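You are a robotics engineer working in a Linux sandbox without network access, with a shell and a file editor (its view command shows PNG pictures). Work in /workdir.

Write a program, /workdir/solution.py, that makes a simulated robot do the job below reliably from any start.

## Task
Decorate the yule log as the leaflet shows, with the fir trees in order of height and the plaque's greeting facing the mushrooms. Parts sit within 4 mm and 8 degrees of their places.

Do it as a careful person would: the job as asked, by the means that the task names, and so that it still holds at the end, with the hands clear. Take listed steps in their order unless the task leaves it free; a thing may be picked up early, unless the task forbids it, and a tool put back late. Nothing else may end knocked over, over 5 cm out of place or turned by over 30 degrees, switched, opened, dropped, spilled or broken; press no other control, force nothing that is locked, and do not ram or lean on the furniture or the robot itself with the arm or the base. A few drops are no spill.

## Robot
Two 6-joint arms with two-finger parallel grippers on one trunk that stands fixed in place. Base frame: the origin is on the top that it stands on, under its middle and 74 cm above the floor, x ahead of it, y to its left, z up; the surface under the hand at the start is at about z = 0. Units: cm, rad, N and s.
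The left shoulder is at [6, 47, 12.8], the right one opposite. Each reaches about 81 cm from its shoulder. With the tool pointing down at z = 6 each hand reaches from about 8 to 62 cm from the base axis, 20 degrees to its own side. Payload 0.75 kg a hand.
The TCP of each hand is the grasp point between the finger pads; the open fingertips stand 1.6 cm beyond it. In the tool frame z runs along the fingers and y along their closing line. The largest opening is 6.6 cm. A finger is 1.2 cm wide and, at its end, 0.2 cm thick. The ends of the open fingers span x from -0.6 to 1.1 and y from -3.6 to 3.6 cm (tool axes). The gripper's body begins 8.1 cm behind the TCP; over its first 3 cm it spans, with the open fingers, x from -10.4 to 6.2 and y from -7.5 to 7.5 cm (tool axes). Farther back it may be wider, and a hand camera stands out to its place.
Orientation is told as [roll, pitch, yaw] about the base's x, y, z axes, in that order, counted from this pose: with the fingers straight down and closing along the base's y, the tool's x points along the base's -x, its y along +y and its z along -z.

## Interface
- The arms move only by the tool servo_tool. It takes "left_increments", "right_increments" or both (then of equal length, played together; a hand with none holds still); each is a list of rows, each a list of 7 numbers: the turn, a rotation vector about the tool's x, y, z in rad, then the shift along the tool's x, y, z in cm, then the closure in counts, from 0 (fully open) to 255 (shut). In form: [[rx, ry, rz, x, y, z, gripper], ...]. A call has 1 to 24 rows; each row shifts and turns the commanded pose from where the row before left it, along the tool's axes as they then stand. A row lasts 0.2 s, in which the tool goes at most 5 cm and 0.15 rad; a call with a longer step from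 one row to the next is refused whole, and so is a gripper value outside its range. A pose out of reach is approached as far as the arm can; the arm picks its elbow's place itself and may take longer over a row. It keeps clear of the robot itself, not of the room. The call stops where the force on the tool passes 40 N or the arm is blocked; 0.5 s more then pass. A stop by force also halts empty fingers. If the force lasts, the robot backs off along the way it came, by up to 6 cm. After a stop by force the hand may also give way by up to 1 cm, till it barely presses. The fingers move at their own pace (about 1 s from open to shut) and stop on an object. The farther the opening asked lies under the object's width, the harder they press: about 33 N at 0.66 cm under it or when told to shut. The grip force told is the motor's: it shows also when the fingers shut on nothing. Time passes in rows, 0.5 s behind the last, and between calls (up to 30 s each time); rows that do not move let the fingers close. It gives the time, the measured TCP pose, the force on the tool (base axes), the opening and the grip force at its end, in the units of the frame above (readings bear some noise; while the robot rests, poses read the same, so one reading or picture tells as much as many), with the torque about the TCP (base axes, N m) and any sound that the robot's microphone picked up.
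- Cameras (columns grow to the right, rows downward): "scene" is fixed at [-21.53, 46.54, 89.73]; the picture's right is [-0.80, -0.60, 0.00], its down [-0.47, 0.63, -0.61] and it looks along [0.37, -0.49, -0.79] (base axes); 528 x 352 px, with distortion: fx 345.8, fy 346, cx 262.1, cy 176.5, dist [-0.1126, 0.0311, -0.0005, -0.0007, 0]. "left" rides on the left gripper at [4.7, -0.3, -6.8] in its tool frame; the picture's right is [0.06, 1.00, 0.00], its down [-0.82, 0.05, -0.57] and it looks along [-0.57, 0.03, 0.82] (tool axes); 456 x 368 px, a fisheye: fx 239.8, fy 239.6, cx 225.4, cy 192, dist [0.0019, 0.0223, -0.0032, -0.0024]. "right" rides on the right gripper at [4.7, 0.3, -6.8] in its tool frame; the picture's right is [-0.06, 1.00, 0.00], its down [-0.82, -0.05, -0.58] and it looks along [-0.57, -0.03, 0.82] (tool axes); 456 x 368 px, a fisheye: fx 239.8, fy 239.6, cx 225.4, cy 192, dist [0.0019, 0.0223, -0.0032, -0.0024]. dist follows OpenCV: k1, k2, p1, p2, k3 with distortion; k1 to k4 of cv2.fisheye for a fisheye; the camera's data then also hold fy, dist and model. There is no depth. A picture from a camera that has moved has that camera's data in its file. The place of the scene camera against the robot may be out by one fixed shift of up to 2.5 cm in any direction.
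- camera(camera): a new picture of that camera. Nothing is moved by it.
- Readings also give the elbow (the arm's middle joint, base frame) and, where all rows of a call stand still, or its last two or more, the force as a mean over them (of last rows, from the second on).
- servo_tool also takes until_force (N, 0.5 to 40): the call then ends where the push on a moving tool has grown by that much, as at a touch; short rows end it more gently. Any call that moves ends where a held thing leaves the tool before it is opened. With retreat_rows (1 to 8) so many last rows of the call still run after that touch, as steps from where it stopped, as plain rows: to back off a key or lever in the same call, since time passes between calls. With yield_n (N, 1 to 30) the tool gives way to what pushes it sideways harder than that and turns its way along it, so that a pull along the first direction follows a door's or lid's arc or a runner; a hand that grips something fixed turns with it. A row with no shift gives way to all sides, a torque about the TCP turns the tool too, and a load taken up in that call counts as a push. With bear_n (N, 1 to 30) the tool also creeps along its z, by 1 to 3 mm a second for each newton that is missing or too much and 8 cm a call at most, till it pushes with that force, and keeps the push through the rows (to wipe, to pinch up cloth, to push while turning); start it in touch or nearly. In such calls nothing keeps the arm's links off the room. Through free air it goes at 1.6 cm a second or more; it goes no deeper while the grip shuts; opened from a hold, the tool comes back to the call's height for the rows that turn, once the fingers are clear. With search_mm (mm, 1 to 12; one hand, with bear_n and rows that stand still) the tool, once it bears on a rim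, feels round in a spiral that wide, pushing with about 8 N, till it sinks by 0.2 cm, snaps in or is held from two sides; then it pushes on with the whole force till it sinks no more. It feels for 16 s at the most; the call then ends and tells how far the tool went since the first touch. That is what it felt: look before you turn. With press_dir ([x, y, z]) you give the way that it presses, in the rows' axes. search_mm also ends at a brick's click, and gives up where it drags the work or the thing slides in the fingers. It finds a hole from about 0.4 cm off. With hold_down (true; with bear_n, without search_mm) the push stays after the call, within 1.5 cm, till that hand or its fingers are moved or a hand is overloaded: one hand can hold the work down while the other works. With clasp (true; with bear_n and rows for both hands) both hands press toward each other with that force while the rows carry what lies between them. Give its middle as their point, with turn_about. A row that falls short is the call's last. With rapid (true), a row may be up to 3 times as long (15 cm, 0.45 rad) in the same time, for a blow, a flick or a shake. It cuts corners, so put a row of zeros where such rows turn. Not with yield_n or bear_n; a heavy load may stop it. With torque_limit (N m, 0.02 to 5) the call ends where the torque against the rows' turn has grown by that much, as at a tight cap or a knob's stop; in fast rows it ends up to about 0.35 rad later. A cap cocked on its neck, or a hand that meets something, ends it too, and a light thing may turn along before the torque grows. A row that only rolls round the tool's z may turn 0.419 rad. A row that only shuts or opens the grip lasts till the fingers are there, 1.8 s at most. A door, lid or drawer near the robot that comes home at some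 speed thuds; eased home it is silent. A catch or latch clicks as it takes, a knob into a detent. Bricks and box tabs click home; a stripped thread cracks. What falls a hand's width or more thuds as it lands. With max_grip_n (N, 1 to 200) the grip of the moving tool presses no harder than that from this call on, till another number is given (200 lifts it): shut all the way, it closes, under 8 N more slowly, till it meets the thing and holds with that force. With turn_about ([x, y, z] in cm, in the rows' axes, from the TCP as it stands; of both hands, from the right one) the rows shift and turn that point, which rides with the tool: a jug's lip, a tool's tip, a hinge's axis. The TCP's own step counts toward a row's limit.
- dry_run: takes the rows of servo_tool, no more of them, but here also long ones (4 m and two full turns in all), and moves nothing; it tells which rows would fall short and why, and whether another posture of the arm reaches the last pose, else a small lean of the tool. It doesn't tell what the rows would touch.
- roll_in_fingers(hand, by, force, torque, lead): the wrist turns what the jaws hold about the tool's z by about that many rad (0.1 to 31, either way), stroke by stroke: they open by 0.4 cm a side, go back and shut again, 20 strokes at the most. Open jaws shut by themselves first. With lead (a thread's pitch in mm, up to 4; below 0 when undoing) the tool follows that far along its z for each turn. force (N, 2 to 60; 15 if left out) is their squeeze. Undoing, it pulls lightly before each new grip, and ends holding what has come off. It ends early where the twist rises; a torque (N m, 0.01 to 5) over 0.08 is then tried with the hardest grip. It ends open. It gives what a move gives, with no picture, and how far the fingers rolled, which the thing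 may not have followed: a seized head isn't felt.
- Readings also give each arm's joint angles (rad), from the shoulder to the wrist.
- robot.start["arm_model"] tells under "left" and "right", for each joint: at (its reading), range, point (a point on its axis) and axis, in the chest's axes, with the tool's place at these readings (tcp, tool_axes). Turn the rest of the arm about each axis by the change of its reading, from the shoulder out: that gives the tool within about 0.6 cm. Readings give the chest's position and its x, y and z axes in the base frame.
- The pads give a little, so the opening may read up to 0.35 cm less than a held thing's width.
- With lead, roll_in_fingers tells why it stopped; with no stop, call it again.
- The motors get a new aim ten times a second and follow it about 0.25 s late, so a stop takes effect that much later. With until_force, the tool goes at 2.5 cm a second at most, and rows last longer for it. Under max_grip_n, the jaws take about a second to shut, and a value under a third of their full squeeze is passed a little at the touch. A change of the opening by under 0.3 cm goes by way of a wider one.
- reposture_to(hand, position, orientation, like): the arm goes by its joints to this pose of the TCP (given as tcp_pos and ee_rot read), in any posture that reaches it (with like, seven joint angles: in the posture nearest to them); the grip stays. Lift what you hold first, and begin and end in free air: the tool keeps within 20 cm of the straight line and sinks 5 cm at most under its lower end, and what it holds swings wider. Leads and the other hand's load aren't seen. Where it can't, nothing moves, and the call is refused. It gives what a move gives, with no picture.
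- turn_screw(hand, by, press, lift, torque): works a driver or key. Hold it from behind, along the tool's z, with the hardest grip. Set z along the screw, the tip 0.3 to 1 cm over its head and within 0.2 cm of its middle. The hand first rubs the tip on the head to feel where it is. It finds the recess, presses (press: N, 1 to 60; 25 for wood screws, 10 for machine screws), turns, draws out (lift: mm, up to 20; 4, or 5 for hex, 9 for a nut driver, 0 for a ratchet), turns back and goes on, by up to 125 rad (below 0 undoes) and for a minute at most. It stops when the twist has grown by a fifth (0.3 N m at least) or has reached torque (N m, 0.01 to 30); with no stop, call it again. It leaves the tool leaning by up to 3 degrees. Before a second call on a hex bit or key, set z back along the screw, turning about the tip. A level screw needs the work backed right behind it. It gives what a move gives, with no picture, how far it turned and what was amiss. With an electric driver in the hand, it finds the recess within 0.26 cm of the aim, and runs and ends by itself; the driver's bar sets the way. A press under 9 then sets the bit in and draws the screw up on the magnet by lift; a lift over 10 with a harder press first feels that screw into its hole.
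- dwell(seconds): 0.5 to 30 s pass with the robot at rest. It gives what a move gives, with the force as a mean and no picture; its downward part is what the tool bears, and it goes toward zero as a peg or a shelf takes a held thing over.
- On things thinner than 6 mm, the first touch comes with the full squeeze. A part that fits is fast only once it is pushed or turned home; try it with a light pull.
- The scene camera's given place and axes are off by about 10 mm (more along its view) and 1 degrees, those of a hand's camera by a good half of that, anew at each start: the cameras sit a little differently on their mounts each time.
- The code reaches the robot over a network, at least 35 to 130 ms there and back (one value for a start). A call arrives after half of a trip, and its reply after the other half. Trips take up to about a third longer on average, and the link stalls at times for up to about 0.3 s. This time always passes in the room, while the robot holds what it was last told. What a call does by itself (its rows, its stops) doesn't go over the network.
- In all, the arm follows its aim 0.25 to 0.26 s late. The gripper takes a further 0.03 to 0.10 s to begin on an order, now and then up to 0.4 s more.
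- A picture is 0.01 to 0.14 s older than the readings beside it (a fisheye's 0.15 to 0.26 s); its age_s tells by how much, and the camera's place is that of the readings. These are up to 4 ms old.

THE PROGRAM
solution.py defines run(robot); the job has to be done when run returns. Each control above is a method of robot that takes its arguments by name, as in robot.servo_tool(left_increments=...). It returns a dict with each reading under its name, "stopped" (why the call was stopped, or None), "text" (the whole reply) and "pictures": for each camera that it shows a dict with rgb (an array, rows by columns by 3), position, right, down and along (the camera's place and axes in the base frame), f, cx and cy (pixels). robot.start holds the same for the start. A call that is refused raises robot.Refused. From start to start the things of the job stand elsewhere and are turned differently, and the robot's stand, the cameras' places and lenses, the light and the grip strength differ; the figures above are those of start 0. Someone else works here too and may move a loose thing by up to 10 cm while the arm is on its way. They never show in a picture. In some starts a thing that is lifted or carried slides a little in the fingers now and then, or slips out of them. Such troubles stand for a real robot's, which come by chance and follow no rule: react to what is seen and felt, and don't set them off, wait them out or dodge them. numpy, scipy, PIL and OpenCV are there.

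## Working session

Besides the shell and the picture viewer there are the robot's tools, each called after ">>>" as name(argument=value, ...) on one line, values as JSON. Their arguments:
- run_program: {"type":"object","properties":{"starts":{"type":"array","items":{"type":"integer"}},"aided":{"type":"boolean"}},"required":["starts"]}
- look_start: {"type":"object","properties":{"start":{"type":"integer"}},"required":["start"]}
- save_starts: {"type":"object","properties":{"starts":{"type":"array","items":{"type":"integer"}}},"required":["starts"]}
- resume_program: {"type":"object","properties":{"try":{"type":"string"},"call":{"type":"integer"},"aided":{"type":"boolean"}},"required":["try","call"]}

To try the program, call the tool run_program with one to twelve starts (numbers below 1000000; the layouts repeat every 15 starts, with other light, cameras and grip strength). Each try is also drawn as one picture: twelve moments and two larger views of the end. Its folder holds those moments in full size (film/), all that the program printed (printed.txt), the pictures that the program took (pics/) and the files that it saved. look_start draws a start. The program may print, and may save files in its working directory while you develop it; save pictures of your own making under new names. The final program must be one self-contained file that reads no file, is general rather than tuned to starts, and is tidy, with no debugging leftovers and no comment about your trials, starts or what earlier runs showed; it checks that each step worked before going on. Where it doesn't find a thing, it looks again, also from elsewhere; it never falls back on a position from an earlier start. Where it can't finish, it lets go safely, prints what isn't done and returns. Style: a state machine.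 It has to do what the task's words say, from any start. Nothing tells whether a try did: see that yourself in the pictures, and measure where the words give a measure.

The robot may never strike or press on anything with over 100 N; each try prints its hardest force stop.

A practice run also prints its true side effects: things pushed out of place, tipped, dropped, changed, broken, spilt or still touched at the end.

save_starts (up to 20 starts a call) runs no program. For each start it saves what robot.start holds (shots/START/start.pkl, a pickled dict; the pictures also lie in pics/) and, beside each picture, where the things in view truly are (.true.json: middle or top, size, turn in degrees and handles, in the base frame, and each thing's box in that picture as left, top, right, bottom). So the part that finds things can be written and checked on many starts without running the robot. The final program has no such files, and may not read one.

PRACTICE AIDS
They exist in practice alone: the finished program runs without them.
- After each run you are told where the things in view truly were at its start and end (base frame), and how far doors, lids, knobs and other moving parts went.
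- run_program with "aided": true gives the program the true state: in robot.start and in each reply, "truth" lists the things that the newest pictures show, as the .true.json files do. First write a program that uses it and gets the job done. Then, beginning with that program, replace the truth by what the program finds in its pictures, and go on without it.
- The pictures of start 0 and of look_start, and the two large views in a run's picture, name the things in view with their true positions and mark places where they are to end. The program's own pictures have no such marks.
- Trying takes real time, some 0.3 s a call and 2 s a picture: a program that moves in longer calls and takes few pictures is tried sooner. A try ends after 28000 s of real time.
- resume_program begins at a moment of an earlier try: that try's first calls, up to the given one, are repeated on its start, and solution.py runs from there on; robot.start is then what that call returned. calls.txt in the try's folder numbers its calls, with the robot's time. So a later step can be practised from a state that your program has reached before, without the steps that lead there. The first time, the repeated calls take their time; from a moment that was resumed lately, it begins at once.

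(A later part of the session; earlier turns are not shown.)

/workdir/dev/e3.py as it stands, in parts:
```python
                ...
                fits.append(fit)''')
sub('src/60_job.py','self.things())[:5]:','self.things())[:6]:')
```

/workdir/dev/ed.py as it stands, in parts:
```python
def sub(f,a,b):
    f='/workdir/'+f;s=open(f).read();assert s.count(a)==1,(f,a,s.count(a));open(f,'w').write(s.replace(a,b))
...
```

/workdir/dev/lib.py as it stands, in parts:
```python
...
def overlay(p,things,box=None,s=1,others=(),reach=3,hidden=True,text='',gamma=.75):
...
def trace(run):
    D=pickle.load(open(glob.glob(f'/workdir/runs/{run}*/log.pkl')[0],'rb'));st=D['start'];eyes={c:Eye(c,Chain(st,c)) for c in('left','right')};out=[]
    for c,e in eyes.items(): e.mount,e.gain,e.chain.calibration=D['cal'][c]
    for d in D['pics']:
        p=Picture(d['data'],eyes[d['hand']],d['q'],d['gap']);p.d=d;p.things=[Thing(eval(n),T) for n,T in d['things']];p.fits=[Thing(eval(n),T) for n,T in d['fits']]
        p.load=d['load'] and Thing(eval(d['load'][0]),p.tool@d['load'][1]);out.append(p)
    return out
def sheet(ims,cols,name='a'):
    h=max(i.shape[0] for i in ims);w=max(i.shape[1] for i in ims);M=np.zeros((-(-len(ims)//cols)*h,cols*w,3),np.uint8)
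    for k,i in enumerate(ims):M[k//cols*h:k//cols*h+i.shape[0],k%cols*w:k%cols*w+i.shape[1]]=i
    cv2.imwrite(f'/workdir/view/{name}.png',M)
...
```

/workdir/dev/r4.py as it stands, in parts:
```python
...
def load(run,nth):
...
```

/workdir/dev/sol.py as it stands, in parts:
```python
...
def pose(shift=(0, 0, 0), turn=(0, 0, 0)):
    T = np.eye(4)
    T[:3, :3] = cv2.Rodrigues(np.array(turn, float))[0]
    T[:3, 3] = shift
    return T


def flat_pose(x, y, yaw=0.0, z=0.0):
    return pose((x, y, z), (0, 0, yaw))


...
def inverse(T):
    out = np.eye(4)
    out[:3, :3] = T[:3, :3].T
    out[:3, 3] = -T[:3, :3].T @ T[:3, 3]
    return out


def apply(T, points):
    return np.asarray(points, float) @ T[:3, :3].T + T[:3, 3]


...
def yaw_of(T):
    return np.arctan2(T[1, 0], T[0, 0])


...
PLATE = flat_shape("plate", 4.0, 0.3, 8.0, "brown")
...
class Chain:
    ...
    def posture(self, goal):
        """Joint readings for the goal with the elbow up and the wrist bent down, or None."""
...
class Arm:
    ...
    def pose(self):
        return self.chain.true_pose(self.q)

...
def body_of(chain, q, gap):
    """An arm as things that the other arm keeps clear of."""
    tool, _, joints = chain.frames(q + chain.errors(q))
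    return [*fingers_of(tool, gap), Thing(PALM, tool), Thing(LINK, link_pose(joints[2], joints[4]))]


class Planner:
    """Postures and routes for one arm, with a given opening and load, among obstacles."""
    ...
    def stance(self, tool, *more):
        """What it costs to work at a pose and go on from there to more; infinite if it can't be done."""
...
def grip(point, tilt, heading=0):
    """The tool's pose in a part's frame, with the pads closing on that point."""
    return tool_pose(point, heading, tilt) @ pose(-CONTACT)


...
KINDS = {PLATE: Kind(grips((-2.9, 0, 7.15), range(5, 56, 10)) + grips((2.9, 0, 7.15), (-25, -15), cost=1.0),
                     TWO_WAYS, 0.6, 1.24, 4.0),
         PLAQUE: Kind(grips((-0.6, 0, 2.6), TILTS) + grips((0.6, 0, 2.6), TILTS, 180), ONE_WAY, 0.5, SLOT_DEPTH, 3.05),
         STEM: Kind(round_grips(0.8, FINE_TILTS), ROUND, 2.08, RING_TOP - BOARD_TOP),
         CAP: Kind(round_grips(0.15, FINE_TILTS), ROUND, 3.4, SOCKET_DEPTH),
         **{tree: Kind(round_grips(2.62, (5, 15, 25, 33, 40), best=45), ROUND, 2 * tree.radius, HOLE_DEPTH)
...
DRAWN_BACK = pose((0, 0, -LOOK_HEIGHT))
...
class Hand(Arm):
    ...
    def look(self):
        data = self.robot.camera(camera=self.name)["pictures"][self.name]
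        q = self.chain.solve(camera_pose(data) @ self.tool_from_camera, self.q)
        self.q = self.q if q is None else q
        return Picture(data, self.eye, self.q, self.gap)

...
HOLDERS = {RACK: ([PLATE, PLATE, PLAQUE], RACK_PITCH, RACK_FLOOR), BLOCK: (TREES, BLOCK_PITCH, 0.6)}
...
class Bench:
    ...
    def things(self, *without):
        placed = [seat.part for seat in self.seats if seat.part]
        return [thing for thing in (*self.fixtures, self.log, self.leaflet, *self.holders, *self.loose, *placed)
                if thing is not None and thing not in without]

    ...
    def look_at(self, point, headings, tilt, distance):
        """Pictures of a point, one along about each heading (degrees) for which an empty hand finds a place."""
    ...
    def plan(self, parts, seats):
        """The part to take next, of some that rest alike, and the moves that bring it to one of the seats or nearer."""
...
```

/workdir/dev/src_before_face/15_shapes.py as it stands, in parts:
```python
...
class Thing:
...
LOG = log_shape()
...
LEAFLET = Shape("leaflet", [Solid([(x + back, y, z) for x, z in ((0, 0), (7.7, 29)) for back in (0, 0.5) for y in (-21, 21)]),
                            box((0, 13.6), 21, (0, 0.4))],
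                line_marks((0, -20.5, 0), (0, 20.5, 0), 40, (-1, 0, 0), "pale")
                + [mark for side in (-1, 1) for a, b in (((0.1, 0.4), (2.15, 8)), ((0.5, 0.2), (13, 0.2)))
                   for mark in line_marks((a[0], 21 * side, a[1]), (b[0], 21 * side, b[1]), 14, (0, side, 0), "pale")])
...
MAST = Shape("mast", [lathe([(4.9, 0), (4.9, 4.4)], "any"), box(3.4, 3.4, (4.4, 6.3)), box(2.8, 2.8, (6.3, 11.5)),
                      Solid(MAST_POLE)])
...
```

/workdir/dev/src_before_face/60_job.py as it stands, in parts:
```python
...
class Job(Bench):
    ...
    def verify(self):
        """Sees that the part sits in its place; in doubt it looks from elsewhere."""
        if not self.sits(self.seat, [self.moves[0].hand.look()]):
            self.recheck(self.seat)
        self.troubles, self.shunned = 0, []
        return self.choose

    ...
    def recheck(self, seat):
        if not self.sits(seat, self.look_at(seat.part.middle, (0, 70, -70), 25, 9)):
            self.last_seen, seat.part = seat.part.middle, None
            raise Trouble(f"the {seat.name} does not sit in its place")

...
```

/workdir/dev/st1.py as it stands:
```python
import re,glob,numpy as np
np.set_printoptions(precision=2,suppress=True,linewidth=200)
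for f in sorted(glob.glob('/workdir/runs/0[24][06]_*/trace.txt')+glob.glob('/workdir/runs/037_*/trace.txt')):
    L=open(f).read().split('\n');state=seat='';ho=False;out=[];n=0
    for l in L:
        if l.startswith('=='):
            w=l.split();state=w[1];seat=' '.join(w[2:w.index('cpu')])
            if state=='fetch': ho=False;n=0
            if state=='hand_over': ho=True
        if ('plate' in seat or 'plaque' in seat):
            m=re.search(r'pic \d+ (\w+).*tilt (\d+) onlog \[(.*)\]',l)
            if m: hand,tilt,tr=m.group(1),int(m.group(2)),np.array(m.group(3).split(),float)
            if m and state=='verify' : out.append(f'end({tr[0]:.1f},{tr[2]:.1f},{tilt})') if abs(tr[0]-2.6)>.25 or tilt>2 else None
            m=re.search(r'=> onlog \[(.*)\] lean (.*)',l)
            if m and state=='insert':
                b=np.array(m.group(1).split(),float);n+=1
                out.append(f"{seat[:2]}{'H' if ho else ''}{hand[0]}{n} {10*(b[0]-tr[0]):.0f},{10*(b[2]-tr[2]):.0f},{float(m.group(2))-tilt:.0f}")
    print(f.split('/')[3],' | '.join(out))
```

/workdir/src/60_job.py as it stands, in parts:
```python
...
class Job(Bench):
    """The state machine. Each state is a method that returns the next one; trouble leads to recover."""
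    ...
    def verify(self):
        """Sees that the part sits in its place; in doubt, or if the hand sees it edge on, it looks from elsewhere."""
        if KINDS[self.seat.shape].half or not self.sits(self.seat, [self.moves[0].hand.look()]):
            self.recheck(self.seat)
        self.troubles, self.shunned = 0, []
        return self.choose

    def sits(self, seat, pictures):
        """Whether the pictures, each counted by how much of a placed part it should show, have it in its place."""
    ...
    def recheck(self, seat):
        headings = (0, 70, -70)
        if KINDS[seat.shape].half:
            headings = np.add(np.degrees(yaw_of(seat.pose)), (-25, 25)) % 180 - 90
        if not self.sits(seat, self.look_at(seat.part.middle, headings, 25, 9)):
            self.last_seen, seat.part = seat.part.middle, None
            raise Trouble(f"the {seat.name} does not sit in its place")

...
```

```bash
cd /workdir; sed -i "s#^for f in .*#import sys\nfor f in sorted(sum((glob.glob(f'/workdir/runs/{r}_*/trace.txt') for r in sys.argv[1:]),[])):#" dev/st1.py; python3 dev/st1.py 047; cat > dev/st2.py <<'EOF'
from lib import *
ims=[]
for r in sys.argv[1:]:
    P=trace(r);k=[i for i,p in enumerate(P) if p.d['state']=='hand_over' and p.d['hand']=='right'][0]
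    p=P[k];F=[f for f in p.fits if f.shape is PLATE][-1:]
    ims+=[overlay(p,F,(F[0].middle,70,75),2.6,text=f"{r[-3:]} {k}")]
    ims+=[overlay(P[n],[f for f in P[n].fits if f.shape is PLATE][-1:],(180,0,300,240),1.6,text=f"{n} {P[n].d['state']}") for n in (k+1,k+3)]
W=[np.hstack([cv2.resize(i,(int(i.shape[1]*390/i.shape[0]),390)) for i in ims[k:k+3]]) for k in range(0,len(ims),3)]
sheet(W,2)
EOF
cd dev; python3 st2.py 047_start114 047_start71 047_start58 047_start66 047_start65 047_start60
```

```text
047_start114 
047_start116 riHr1 0,-0,-0
047_start123 riHr1 1,-1,-0
047_start52 riHr1 1,-0,-0
047_start58 riHr1 6,-8,2 | end(2.6,5.4,9) | end(2.6,5.4,9) | rir1 1,-0,-0
047_start60 riHr1 2,-0,-0
047_start63 riHr1 1,-0,-0
047_start65 riHr1 2,-1,-0
047_start66 riHr1 1,-3,4 | riHr2 2,-1,-0
047_start70 riHr1 2,-0,-0
047_start71 riHr1 2,-4,6 | riHr2 1,-1,-0 | riHr3 1,-0,-0
047_start74 riHr1 1,0,-0
```

View /workdir/view/a.png

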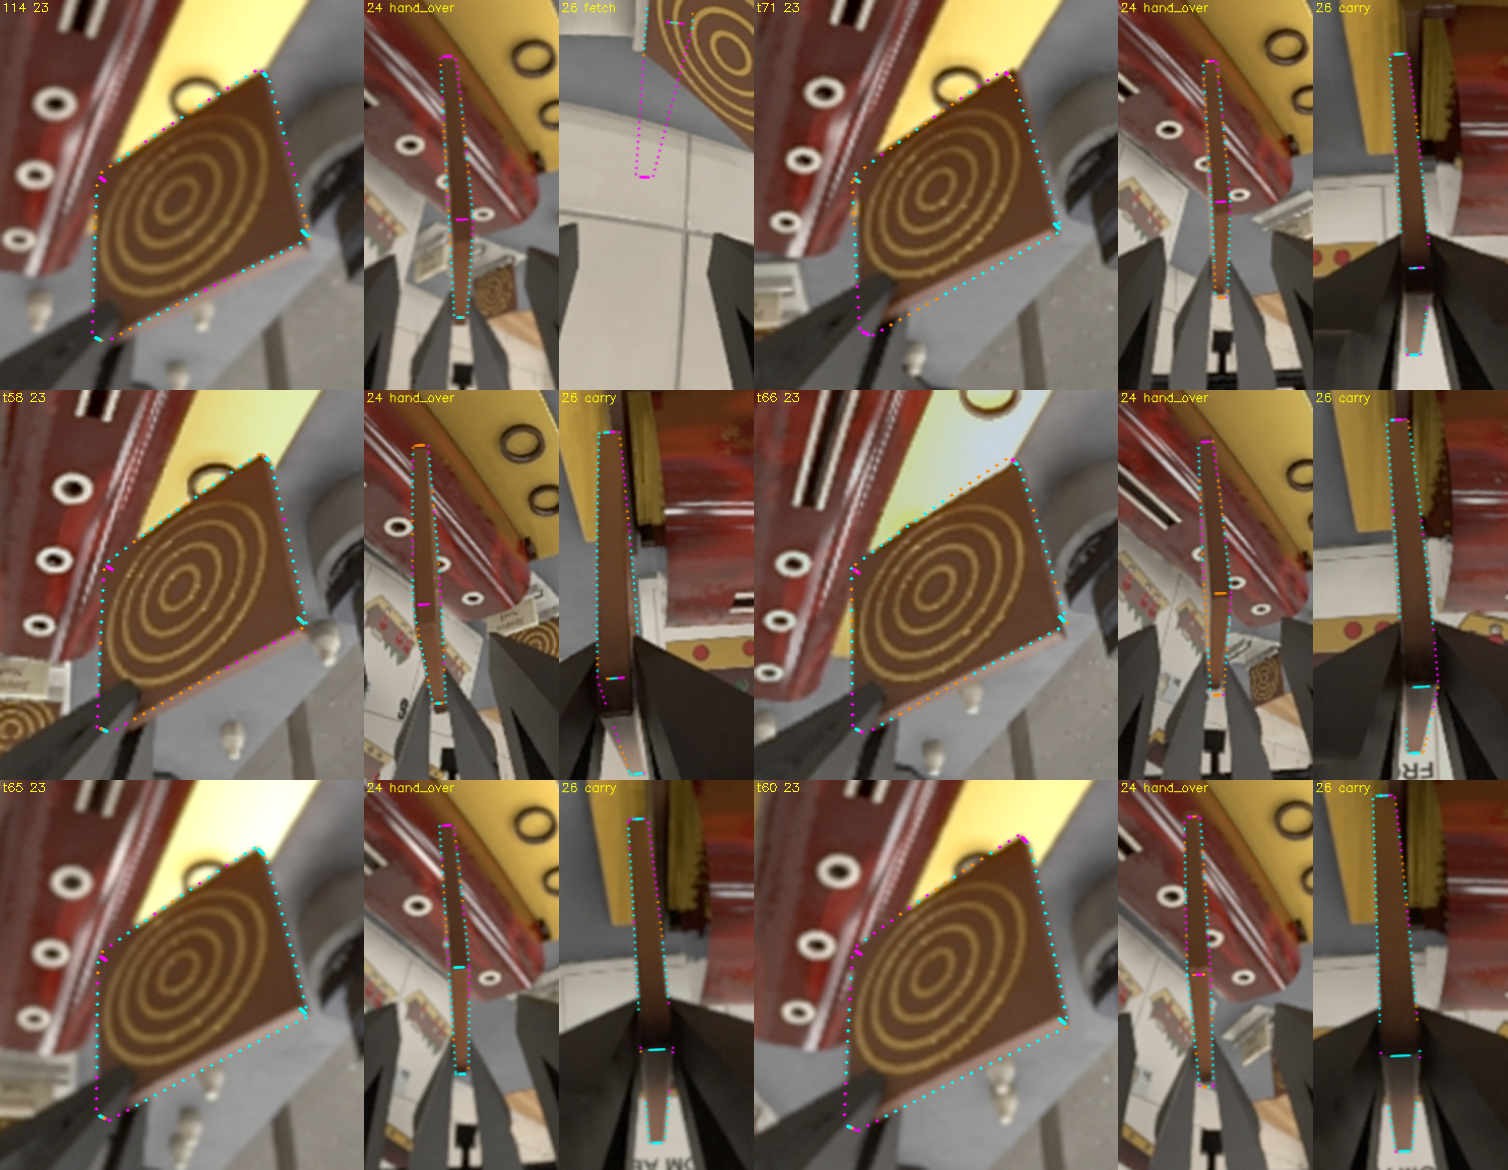

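```bash
cd /workdir && cp -r src dev/src_view_face && cp dev/src_before_face/*.py src/ && cd dev && python3 - <<'EOF'
from ed import *
sub('src/60_job.py','''        """Sees that the part sits in its place; in doubt it looks from elsewhere."""
        if not self.sits(self.seat, [self.moves[0].hand.look()]):
''','''        """Sees that the part sits in its place; in doubt, or if the hand sees it edge on, it looks from elsewhere."""
        if KINDS[self.seat.shape].half or not self.sits(self.seat, [self.moves[0].hand.look()]):
''')
sub('src/60_job.py','''        if not self.sits(seat, self.look_at(seat.part.middle, (0, 70, -70), 25, 9)):
''','''        headings = (0, 70, -70)
        if KINDS[seat.shape].half:
            headings = np.add(np.degrees(yaw_of(seat.pose)), (-25, 25)) % 180 - 90
        if not self.sits(seat, self.look_at(seat.part.middle, headings, 25, 9)):
''')
EOF
cd /workdir; ./build.sh; sed -n 116,150p src/15_shapes.py; cd dev; cat > mt1.py <<'EOF'
from lib import *
for run in ('047_start114','047_start123'):
    D=pickle.load(open(f'/workdir/runs/{run}/log.pkl','rb'))
    class Fake: start=D['start']
    job=Job(Fake())
    for h in job.hands: h.eye.mount,h.eye.gain,h.chain.calibration=D['cal'][h.name]
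    P=D['pics'][18];things=[Thing(eval(s),T) for s,T in P['things']]
    job.log.pose=[t for t in things if t.shape is LOG][0].pose;job.leaflet=[t for t in things if t.shape is LEAFLET][0]
    job.holders=[t for t in things if t.shape in HOLDERS];job.mast.pose=[t for t in things if t.shape is MAST][0].pose
    job.loose=[t for t in things if t.shape in KINDS]
    parts=[p for p in job.loose if p.shape is PLATE]
    part,moves=job.plan(parts,job.steps[0])
    g,t=moves;print(run,'log',job.log.pose[:2,3],'tilts',np.degrees(np.arccos(-g.grip[2,2])),np.degrees(np.arccos(-t.grip[2,2])),'at',g.target[:3,3],np.degrees(yaw_of(g.target)))
    obstacles=job.things(part);gap=2.8;giving=Planner(g.hand.chain,obstacles,gap)
    for x in (9,11,13,15,19,23):
        row=[]
        for y in (-15,-10,-5,0,5):
            best=(np.inf,0,0)
            for yaw in np.radians(np.arange(0,360,30)):
                at=flat_pose(x,y,yaw,11);c=giving.stance(at@g.grip,at@g.grip@DRAWN_BACK)
                if c<np.inf:
                    c+=Planner(t.hand.chain,obstacles+body_of(g.hand.chain,g.hand.chain.posture(at@g.grip),gap),gap).stance(at@t.grip,at@t.grip@DRAWN_BACK)
                    hits=[]
                    for b in (4.5,0):
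                        e=apply(t.grip,(4.5,0,-7-b));k=apply(at,(4*np.sign(e[0]),0,0));e=apply(at,e);hits.append(apply(inverse(job.log.pose),e+(k-e)*(e[2]-.8)/(e[2]-k[2])))
                    best=min(best,(c,np.degrees(yaw),hits),key=lambda o:o[0])
            row.append(f'{best[0]:.1f}@{best[1]:.0f} ({best[2][0][0]:.1f},{best[2][0][1]:.0f};{best[2][1][0]:.1f})' if best[0]<np.inf else '-')
        print(x,' | '.join(row))
EOF
python3 mt1.py
```

```text
# The log's frame lies under the middle of its board, with the mushrooms' rings towards -x.
BOARD_TOP, LOG_TOP, LOG_X, LOG_END = 0.8, 7.6, 2.58, 12.52
HOLES_Y, SLOT_Y, GROOVE_Y = (9.33, 4.21, -0.31), -7.24, 12.87
RINGS, RING_TOP = ((-5.03, 8.515), (-5.335, 2.5), (-5.035, -8.52)), 1.36


def log_shape():
    bend = np.linspace(0, np.pi / 2, 9)
    section = [(side * (1.18 + 2.82 * np.cos(a)), LOG_TOP - 2.82 + 2.82 * np.sin(a)) for side in (-1, 1) for a in bend]
    section += [(-4.0, BOARD_TOP), (4.0, BOARD_TOP)]
    solids = [Solid([(x * (8 - bevel), y * (16 - bevel), z) for x in (-1, 1) for y in (-1, 1)
                     for bevel, z in ((0.1, 0), (0, 0.1), (0, 0.7), (0.1, BOARD_TOP))], "gold"),
              Solid([(LOG_X + x, y, z) for x, z in section for y in (-LOG_END, LOG_END)], "not gold")]
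    marks = []
    for side in (-1, 1):
        solids.append(box((LOG_X - 4.69, LOG_X + 4.69), sorted((side * 13.21, side * 13.9)), (BOARD_TOP, 2.04), "not gold"))
        solids += [box(sorted((LOG_X + way * 4.1, LOG_X + way * 4.69)), sorted((side * 12.17, side * 13.21)),
                       (BOARD_TOP, 2.04), "not gold") for way in (-1, 1)]
        for x, way in ((0.685, side), (0.364, -side)):
            marks += line_marks((LOG_X + side * x, SLOT_Y - 3, LOG_TOP), (LOG_X + side * x, SLOT_Y + 3, LOG_TOP),
                                10, (way, 0, 0), "white")
        marks += [mark for way in (-1, 1) for mark in 2 * line_marks(
            (LOG_X + way * 0.4, SLOT_Y + side * 3.19, LOG_TOP), (LOG_X + way * 0.66, SLOT_Y + side * 3.19, LOG_TOP),
            1, (0, side, 0), "white")]
    for y in HOLES_Y:
        marks += circle_marks((LOG_X, y, LOG_TOP), 0.835, 20, 1, "white")
        marks += circle_marks((LOG_X, y, LOG_TOP), 0.455, 10, -1, "white")
    bulk = solids + [lathe([(1.55, BOARD_TOP), (1.55, RING_TOP)], at=at, sides=12) for at in RINGS]
    for (x, y), begin in itertools.product(RINGS, np.arange(16) * np.pi / 8):
        solids.append(Solid([(x + r * np.cos(begin + k * np.pi / 16), y + r * np.sin(begin + k * np.pi / 16), z)
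                             for r, k in ((1.145, 0), (1.145, 2), (1.547, 0), (1.547, 1), (1.547, 2))
                             for z in (BOARD_TOP, RING_TOP)], "not gold"))
    return Shape("log", solids, marks, bulk)

Traceback (most recent call last):
  File "/workdir/dev/mt1.py", line 13, in <module>
    g,t=moves;print(run,'log',job.log.pose[:2,3],'tilts',np.degrees(np.arccos(-g.grip[2,2])),np.degrees(np.arccos(-t.grip[2,2])),'at',g.target[:3,3],np.degrees(yaw_of(g.target)))
    ^^^
ValueError: not enough values to unpack (expected 2, got 1)
```

```bash
cd /workdir; ls; ls dev; wc -l src/*
```

```text
build.sh
dev
mont.py
pics
runs
shots
solution.py
src
start0
view
F.pkl
F5.pkl
G_013_start5.pkl
G_014_start22.pkl
O.pkl
V.pkl
V2.pkl
again.py
again_cfg.py
all.pkl
an1.py
an2.py
an3.py
b1.py
b2.py
b3.py
b4.py
b5.py
ba.py
ba2.py
base0.py
baseline1.py
baseline2.py
baseline3.py
c1.py
c2.py
c3.py
c4.py
c5.py
c6.py
c7.py
cal.pkl
col.pkl
d1.py
d2.py
d3.py
d4.py
d5.py
d6.py
drop.py
e1.py
e2.py
e3.py
ed.py
exp10.py
exp11.py
exp12.py
exp13.py
exp14.py
exp4.py
exp5.py
exp6.py
exp7.py
exp8.py
exp9.py
f1.py
f2.py
f3.py
f4.py
f5.py
f6.py
fing.py
g1.py
geo.py
h1.py
h2.py
h3.py
h4.py
h5.py
h6.py
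h7.py
h8.py
held.pkl
ho.pkl
kin.py
lib.py
m1.py
m123.png
m2.py
m3.py
m4.py
m5.py
m6.py
m7.py
m8.py
m9.py
mast.pkl
mastrule.pkl
mkheld.py
mt1.py
p1.py
p10.py
p11.py
p12.py
p13.py
p2.py
p2h.py
p3.py
p4.py
p5.py
p6.py
p7.py
p8.py
p9.py
r1.py
r2.py
r3.py
r4.py
r5.py
r6.py
r7.py
reg.py
res.py
s1.py
s2.py
s3.py
s4.py
s5.py
s6.py
sd1.py
self.pkl
self2.pkl
show.py
skip.py
sl.py
sol.py
src_before_capflip
src_before_ctx9
src_before_face
src_view_face
st1.py
st2.py
stop.py
t1.py
t10.py
t11.py
t12.py
t2.py
t20.py
t21.py
t22.py
t23.py
t3.py
t4.py
t5.py
t6.py
t7.py
t8.py
t9.py
tr.sh
trace.py
v1.py
v2.py
v3.py
views.py
wire.py
    86 src/10_geometry.py
   217 src/15_shapes.py
   232 src/20_arm.py
    31 src/28_colour.py
   281 src/30_vision.py
   185 src/35_finding.py
   119 src/37_fallen.py
   237 src/40_planning.py
   115 src/45_hands.py
   273 src/50_bench.py
   343 src/60_job.py
  2119 total
```

```bash
cd /workdir; cat src/50_bench.py
```

```text
# ---------------------------------------------------------------- the bench

HANDOVER_COST, PARKING_COST, HOPELESS = 5, 5, 100
TABLE = Thing(None)
HOLDERS = {RACK: ([PLATE, PLATE, PLAQUE], RACK_PITCH, RACK_FLOOR), BLOCK: (TREES, BLOCK_PITCH, 0.6)}


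class Move:
    """One grip on a part: the hand, the grip in the part's frame, the part's poses before and after, and its seat."""

    def __init__(self, cost, hand, grip, source, target, seat=None):
        self.cost, self.hand, self.grip, self.source, self.target, self.seat = cost, hand, grip, source, target, seat


def cost_of(moves):
    return sum(move.cost for move in moves) if moves else HOPELESS


class Bench:
    """What is known to stand where, and how the hands get about among it."""

    def __init__(self, robot):
        self.hands = [Hand(robot, "left"), Hand(robot, "right")]
        self.mast, self.log, self.leaflet = Thing(MAST), Thing(LOG), None
        self.fixtures = [self.mast, Thing(WALL),
                         *(Thing(ARM_BASE, flat_pose(*hand.chain.points[0, :2])) for hand in self.hands)]
        self.steps = leaflet_steps(self.log)
        self.seats = [seat for step in self.steps for seat in step]
        self.holders, self.loose = [], []
        self.shunned = []

    def things(self, *without):
        placed = [seat.part for seat in self.seats if seat.part]
        return [thing for thing in (*self.fixtures, self.log, self.leaflet, *self.holders, *self.loose, *placed)
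                if thing is not None and thing not in without]

    def other(self, hand):
        return self.hands[hand is self.hands[0]]

    def lacking(self, shape):
        """How many parts of a shape are still needed and not known to be anywhere."""
        return (sum(seat.shape is shape and not seat.part for seat in self.seats)
                - sum(part.shape is shape for part in self.loose))

    # ------------------------------------------------------------ keeping track

    def see_seat(self, picture, seat, others=()):
        """A seat's pose as this picture shows it, or None; that is what counts for the hand that took the picture."""
        anchor = seat.anchor
        others, near = [*self.things(anchor), *others], anchor.pose
        for reach in (0, 1.5, 11):
            if reach:
                turns = np.radians(np.arange(-3, 4) * (1 + reach / 2))
                near = slid([picture], anchor, reach, 0.25 + reach / 25, turns, others)[0]
            fit = Fit(picture, Thing(anchor.shape, near), (0.4, 0.4, 0.25, 0.006, 0.006, 0.02), (10, 6, 4, 3, 2, 2),
                      others, pivot=near @ pose(seat.local[:3, 3]))
            if fit.holds(30, 0.55):
                anchor.pose = upright(fit.pose)
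                for filled in (other for other in self.seats if other.part):
                    filled.part.pose = filled.pose
                return fit.pose @ seat.local
        return None

    def see_holder(self, pictures, shape, sought):
        """Finds the rack or the block anew, with what it holds; a part that is not sought may be in it unseen."""
        contents, pitch, floor = HOLDERS[shape]
        old = [holder for holder in self.holders if holder.shape is shape]
        held = [part for part in self.loose if any(holder.distance(part.pose[:3, 3]) < 0.5 for holder in old)]
        holder = find_holder(pictures, shape, self.things(*old, *held))
        if holder is None:
            return
        self.loose = [part for part in self.loose if part not in held]
        self.holders = [holder, *(other for other in self.holders if other not in old)]
        wanted = [kind for kind in set(contents) for _ in range(self.lacking(kind))]
        self.loose += find_in_holder(pictures, holder, wanted, pitch, floor, self.things(holder))
        for before, part in itertools.product(old, held):
            turn = flat_pose(0, 0, np.pi * (holder.pose[:3, 0] @ before.pose[:3, 0] < 0))
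            part.pose = holder.pose @ turn @ inverse(before.pose) @ part.pose
            if part.shape not in sought and self.lacking(part.shape) > 0 and free_of(part.middle, self.loose, 0.5):
                self.loose.append(part)

    def take_stock(self, pictures, shapes):
        """Brings the holders, and the parts of these shapes that stand in them or on the table, up to date."""
        for shape, (contents, _, _) in HOLDERS.items():
            if sought := [kind for kind in shapes if kind in contents]:
                self.see_holder(pictures, shape, sought)
        for shape in {STEM, CAP} & set(shapes):
            old = [part for part in self.loose if part.shape is shape and part.stands]
            found = find_standing(pictures, shape, self.things(*old))
            self.loose = found + [part for part in self.loose if part not in old or (
                all(np.linalg.norm(part.middle - new.middle) > 2 * shape.radius for new in found)
                and sum(picture.sees(part.middle[None], self.things(part))[0] for picture in pictures) < 2)]

    # ------------------------------------------------------------ moving about

    def travel(self, hand, goal):
        other = self.other(hand)
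        obstacles = self.things() + body_of(other.chain, other.q, other.gap) + ([other.carried()] if other.load else [])
        end = hand.chain.posture(goal)
        path = None if end is None else Planner(hand.chain, obstacles, hand.gap, hand.load).route(
            hand.q, end, 2.5 if hand.load else 3.5)
        if path is None:
            raise Trouble(f"the {hand.name} arm finds no clear way")
        hand.follow(path)

    def rest(self, hand):
        rest = hand.chain.viewpoint(*REST)
        if np.linalg.norm(hand.pose[:3, 3] - rest[:3, 3]) > 3:
            self.travel(hand, rest)

    def look_at(self, point, headings, tilt, distance):
        """Pictures of a point, one along about each heading (degrees) for which an empty hand finds a place."""
        pictures = []
        for heading in headings:
            options = []
            for hand in (hand for hand in self.hands if not hand.load):
                planner = Planner(hand.chain, self.things(), FULL_GAP)
                for turn, lean, back in itertools.product((0, -25, 25), (0, -15, -30), (0, 4)):
                    view = grip(point, tilt + lean, heading + turn) @ pose((0, 0, -distance - back))
                    cost = planner.stance(view, shifted(view, -UP), shifted(view, 2 * UP))
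                    options.append((cost + abs(turn) / 60 - lean / 30 + back / 10 - hand.chain.side * point[1] / 8, hand, view))
            for cost, hand, view in sorted(options, key=lambda option: option[0])[:3]:
                if cost < np.inf:
                    with contextlib.suppress(Trouble):
                        self.rest(self.other(hand))
                        self.travel(hand, view)
                        hand.set_gap(FULL_GAP)
                        pictures.append(hand.look())
                        break
        return pictures

    # ------------------------------------------------------------ planning

    def stances(self, kind, poses, way, gap, obstacles):
        """For each hand and grip: the least cost of going the tool's way at one of a part's poses, and that pose."""
        planners = {hand: Planner(hand.chain, obstacles, gap) for hand in self.hands}

        def cost(hand, at, grip):
            tried = sum(who is hand and np.abs(inverse(tool) @ at @ grip - np.eye(4)).max(axis=0) @ (1, 1, 1, 0.1) < 0.8
                        for who, tool in self.shunned)
            slope = 0 if kind.half else at[2, 1]
            return planners[hand].stance(*way(at, grip)) + 3 * tried + 20 * slope ** 2

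        return {hand: [min(((cost(hand, at, grip), at) for at in poses), key=lambda pair: pair[0], default=(np.inf, None))
                       for _, grip in kind.grips] for hand in self.hands}

    def picks(self, part, obstacles):
        def way(at, grip):
            above, _, around, closing = way_to(part, at, grip)
            return [closing, above] + ([] if part.stands else [around, shifted(closing, 2.5 * UP)])

        kind = kind_of(part)
        return self.stances(kind, alike(part), way, kind.open_gap, obstacles)

    def places(self, kind, seat, obstacles, onward=0.0):
        """As stances, for putting a part into a seat; each entry also names the seat."""
        def way(at, grip):
            entering = at @ kind.entering(grip) @ grip
            return [at @ grip, shifted(at @ grip, LOOK_HEIGHT * UP)] + [
                shifted(entering, by) for by in ((kind.depth - 0.6) * UP, seat.aside + (kind.depth + HOVER) * UP) if kind.half]

        poses = alike(Thing(seat.shape, seat.pose))
        if seat.anchor is TABLE and kind is LYING.get(seat.shape) and lean_of(seat.pose) < 0.01:
            poses = [T @ resting(seat.shape, lean) for T in poses[::2] for lean in (-SELF_RIGHTING, 0, SELF_RIGHTING)]
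        return {hand: [(cost + onward, at, seat) for cost, at in options]
                for hand, options in self.stances(kind, poses, way, kind.loose_gap, obstacles).items()}

    def meeting(self, shape, giver, taker, given, taken, obstacles):
        """The cheapest pose in the air at which one hand can take the part from the other."""
        gap, best = KINDS[shape].open_gap, (np.inf, None)
        giving = Planner(giver.chain, obstacles, gap)
        aloft = pose(11 * UP)
        if shape is CAP:
            aloft = pose(23 * UP) @ inverse(link_pose(0 * UP, -given[:3, 2] - taken[:3, 2]))
        for x, y, yaw in itertools.product((15, 19), (-5, 5), np.radians(np.arange(0, 360, 30))):
            at = flat_pose(x, y, yaw) @ aloft
            cost = giving.stance(at @ given, at @ given @ DRAWN_BACK)
            if cost < best[0]:
                body = body_of(giver.chain, giver.chain.posture(at @ given), gap)
                cost += Planner(taker.chain, obstacles + body, gap).stance(at @ taken, at @ taken @ DRAWN_BACK)
                best = min(best, (cost, at), key=lambda pair: pair[0])
        return best

    def handover(self, part, picks, places):
        """The two moves that bring a part to its seat by way of both hands, or None."""
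        kind, options = kind_of(part), []
        if not kind.half and kind is not LYING[CAP]:
            return None
        gap, numbered = kind.width + 0.9, list(enumerate(kind.grips))
        skin = np.vstack([PALM_SKIN, *(apply(finger.pose, finger.shape.skin(0.8)) for finger in fingers_of(np.eye(4), gap))])
        for giver in self.hands:
            taker = self.other(giver)
            for (i, (_, given)), (j, (cost, taken)), turn in itertools.product(numbered, numbered, kind.turns):
                cost += picks[giver][i][0] + places[taker][j][0] + 0.2 * kind.grips[i][0]
                if cost < np.inf:
                    points = apply(turn @ taken, skin)
                    apart = min(thing.distance(points).min() for thing in (Thing(PALM, given), *fingers_of(given, gap)))
                    if apart > 1.0:
                        options.append((cost + max(2.5 - apart, 0), giver, taker, i, j, turn))
        for cost, giver, taker, i, j, turn in sorted(options, key=lambda option: option[0])[:8]:
            given, taken = kind.grips[i][1], turn @ kind.grips[j][1]
            extra, at = self.meeting(part.shape, giver, taker, given, taken, self.things(part))
            if at is not None:
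                _, target, seat = places[taker][j]
                return [Move(cost, giver, given, picks[giver][i][1], at),
                        Move(extra + HANDOVER_COST, taker, taken, at, target @ inverse(turn), seat)]
        return None

    def single(self, kind, picks, places):
        """The cheapest way to bring a part from one pose to another in one grip."""
        return min((Move(cost + pick[0] + place[0], hand, grip, pick[1], *place[1:]) for hand in self.hands
                    for (cost, grip), pick, place in zip(kind.grips, picks[hand], places[hand])),
                   key=lambda move: move.cost)

    def free_spots(self, part, margin):
        """Points on the table with that much room around them, the nearest to the part first."""
        points = [np.array([x, y, 0.0]) for x in range(2, 34, 4) for y in range(-40, 41, 4)]
        return sorted((point for point in points if free_of(point, self.things(part), margin)),
                      key=lambda point: np.linalg.norm(point - part.middle))

    def spots(self, part):
        """Where a part can be put down between two grips: the places where it stands, and those where it lies."""
        shape, table = part.shape, self.free_spots(part, 4.0)[:36:3]
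        standing = [Seat(shape.kind, shape, TABLE, pose(point)) for point in table if shape in (STEM, CAP)]
        for holder in self.holders:
            contents, pitch, floor = HOLDERS[holder.shape]
            for k, turn in itertools.product((-1, 0, 1), TWO_WAYS if shape in contents else ()):
                spot = Seat(shape.kind, shape, holder, flat_pose(0, k * pitch, turn, floor))
                if all(other.distance(spot.pose[:3, 3]) > 1.5 for other in self.loose if other is not part):
                    standing.append(spot)
        if kind_of(part) is KINDS[shape] or shape is CAP:
            return [standing]
        return [standing, [Seat(shape.kind, shape, TABLE, pose(point, yaw * UP) @ resting(shape, LYING_LEAN[shape]))
                           for point in table for yaw in ROUND[::4]]]

    def parking(self, part, picks, seat):
        """A move to a place from which the part can be gripped better, or None."""
        kind, obstacles = kind_of(part), self.things(part)
        places = {either: self.places(either, seat, obstacles) for either in {kind, KINDS[part.shape]}}
        for spots in self.spots(part):
            before = dict(places)
            for spot in spots:
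                parked = Thing(part.shape, spot.pose)
                onward = self.single(kind_of(parked), self.picks(parked, obstacles), before[kind_of(parked)]).cost
                if parked.stands and not part.stands:
                    onward = min(onward, HOPELESS / 4)
                if onward < np.inf:
                    there = self.places(kind, spot, obstacles, onward + PARKING_COST)
                    places[kind] = {hand: [min(pair, key=lambda place: place[0])
                                           for pair in zip(there[hand], places[kind][hand])] for hand in self.hands}
            move = self.single(kind, picks, places[kind])
            if move.cost < np.inf:
                return [move]
        return None

    def plan(self, parts, seats):
        """The part to take next, of some that rest alike, and the moves that bring it to one of the seats or nearer."""
        kind = kind_of(parts[0])
        picks = {part: self.picks(part, self.things(part)) for part in parts}
        places = {seat: self.places(kind, seat, self.things(*parts)) for seat in seats}
        ways = {}
        for part, seat in itertools.product(parts, seats):
            move = self.single(kind, picks[part], places[seat])
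            passed = self.handover(part, picks[part], places[seat]) if move.cost > HANDOVER_COST else None
            ways[part, seat] = min(passed, [move], key=cost_of)
        count = min(len(parts), len(seats))
        pairs = min((list(zip(some, chosen)) for some in itertools.permutations(parts, count)
                     for chosen in itertools.combinations(seats, count)),
                    key=lambda pairs: sum(cost_of(ways[pair]) for pair in pairs))
        part, seat = max(pairs, key=lambda pair: cost_of(ways[pair]) if ways[pair] else -1)
        return part, ways[part, seat] or self.parking(part, picks[part], seat)
```

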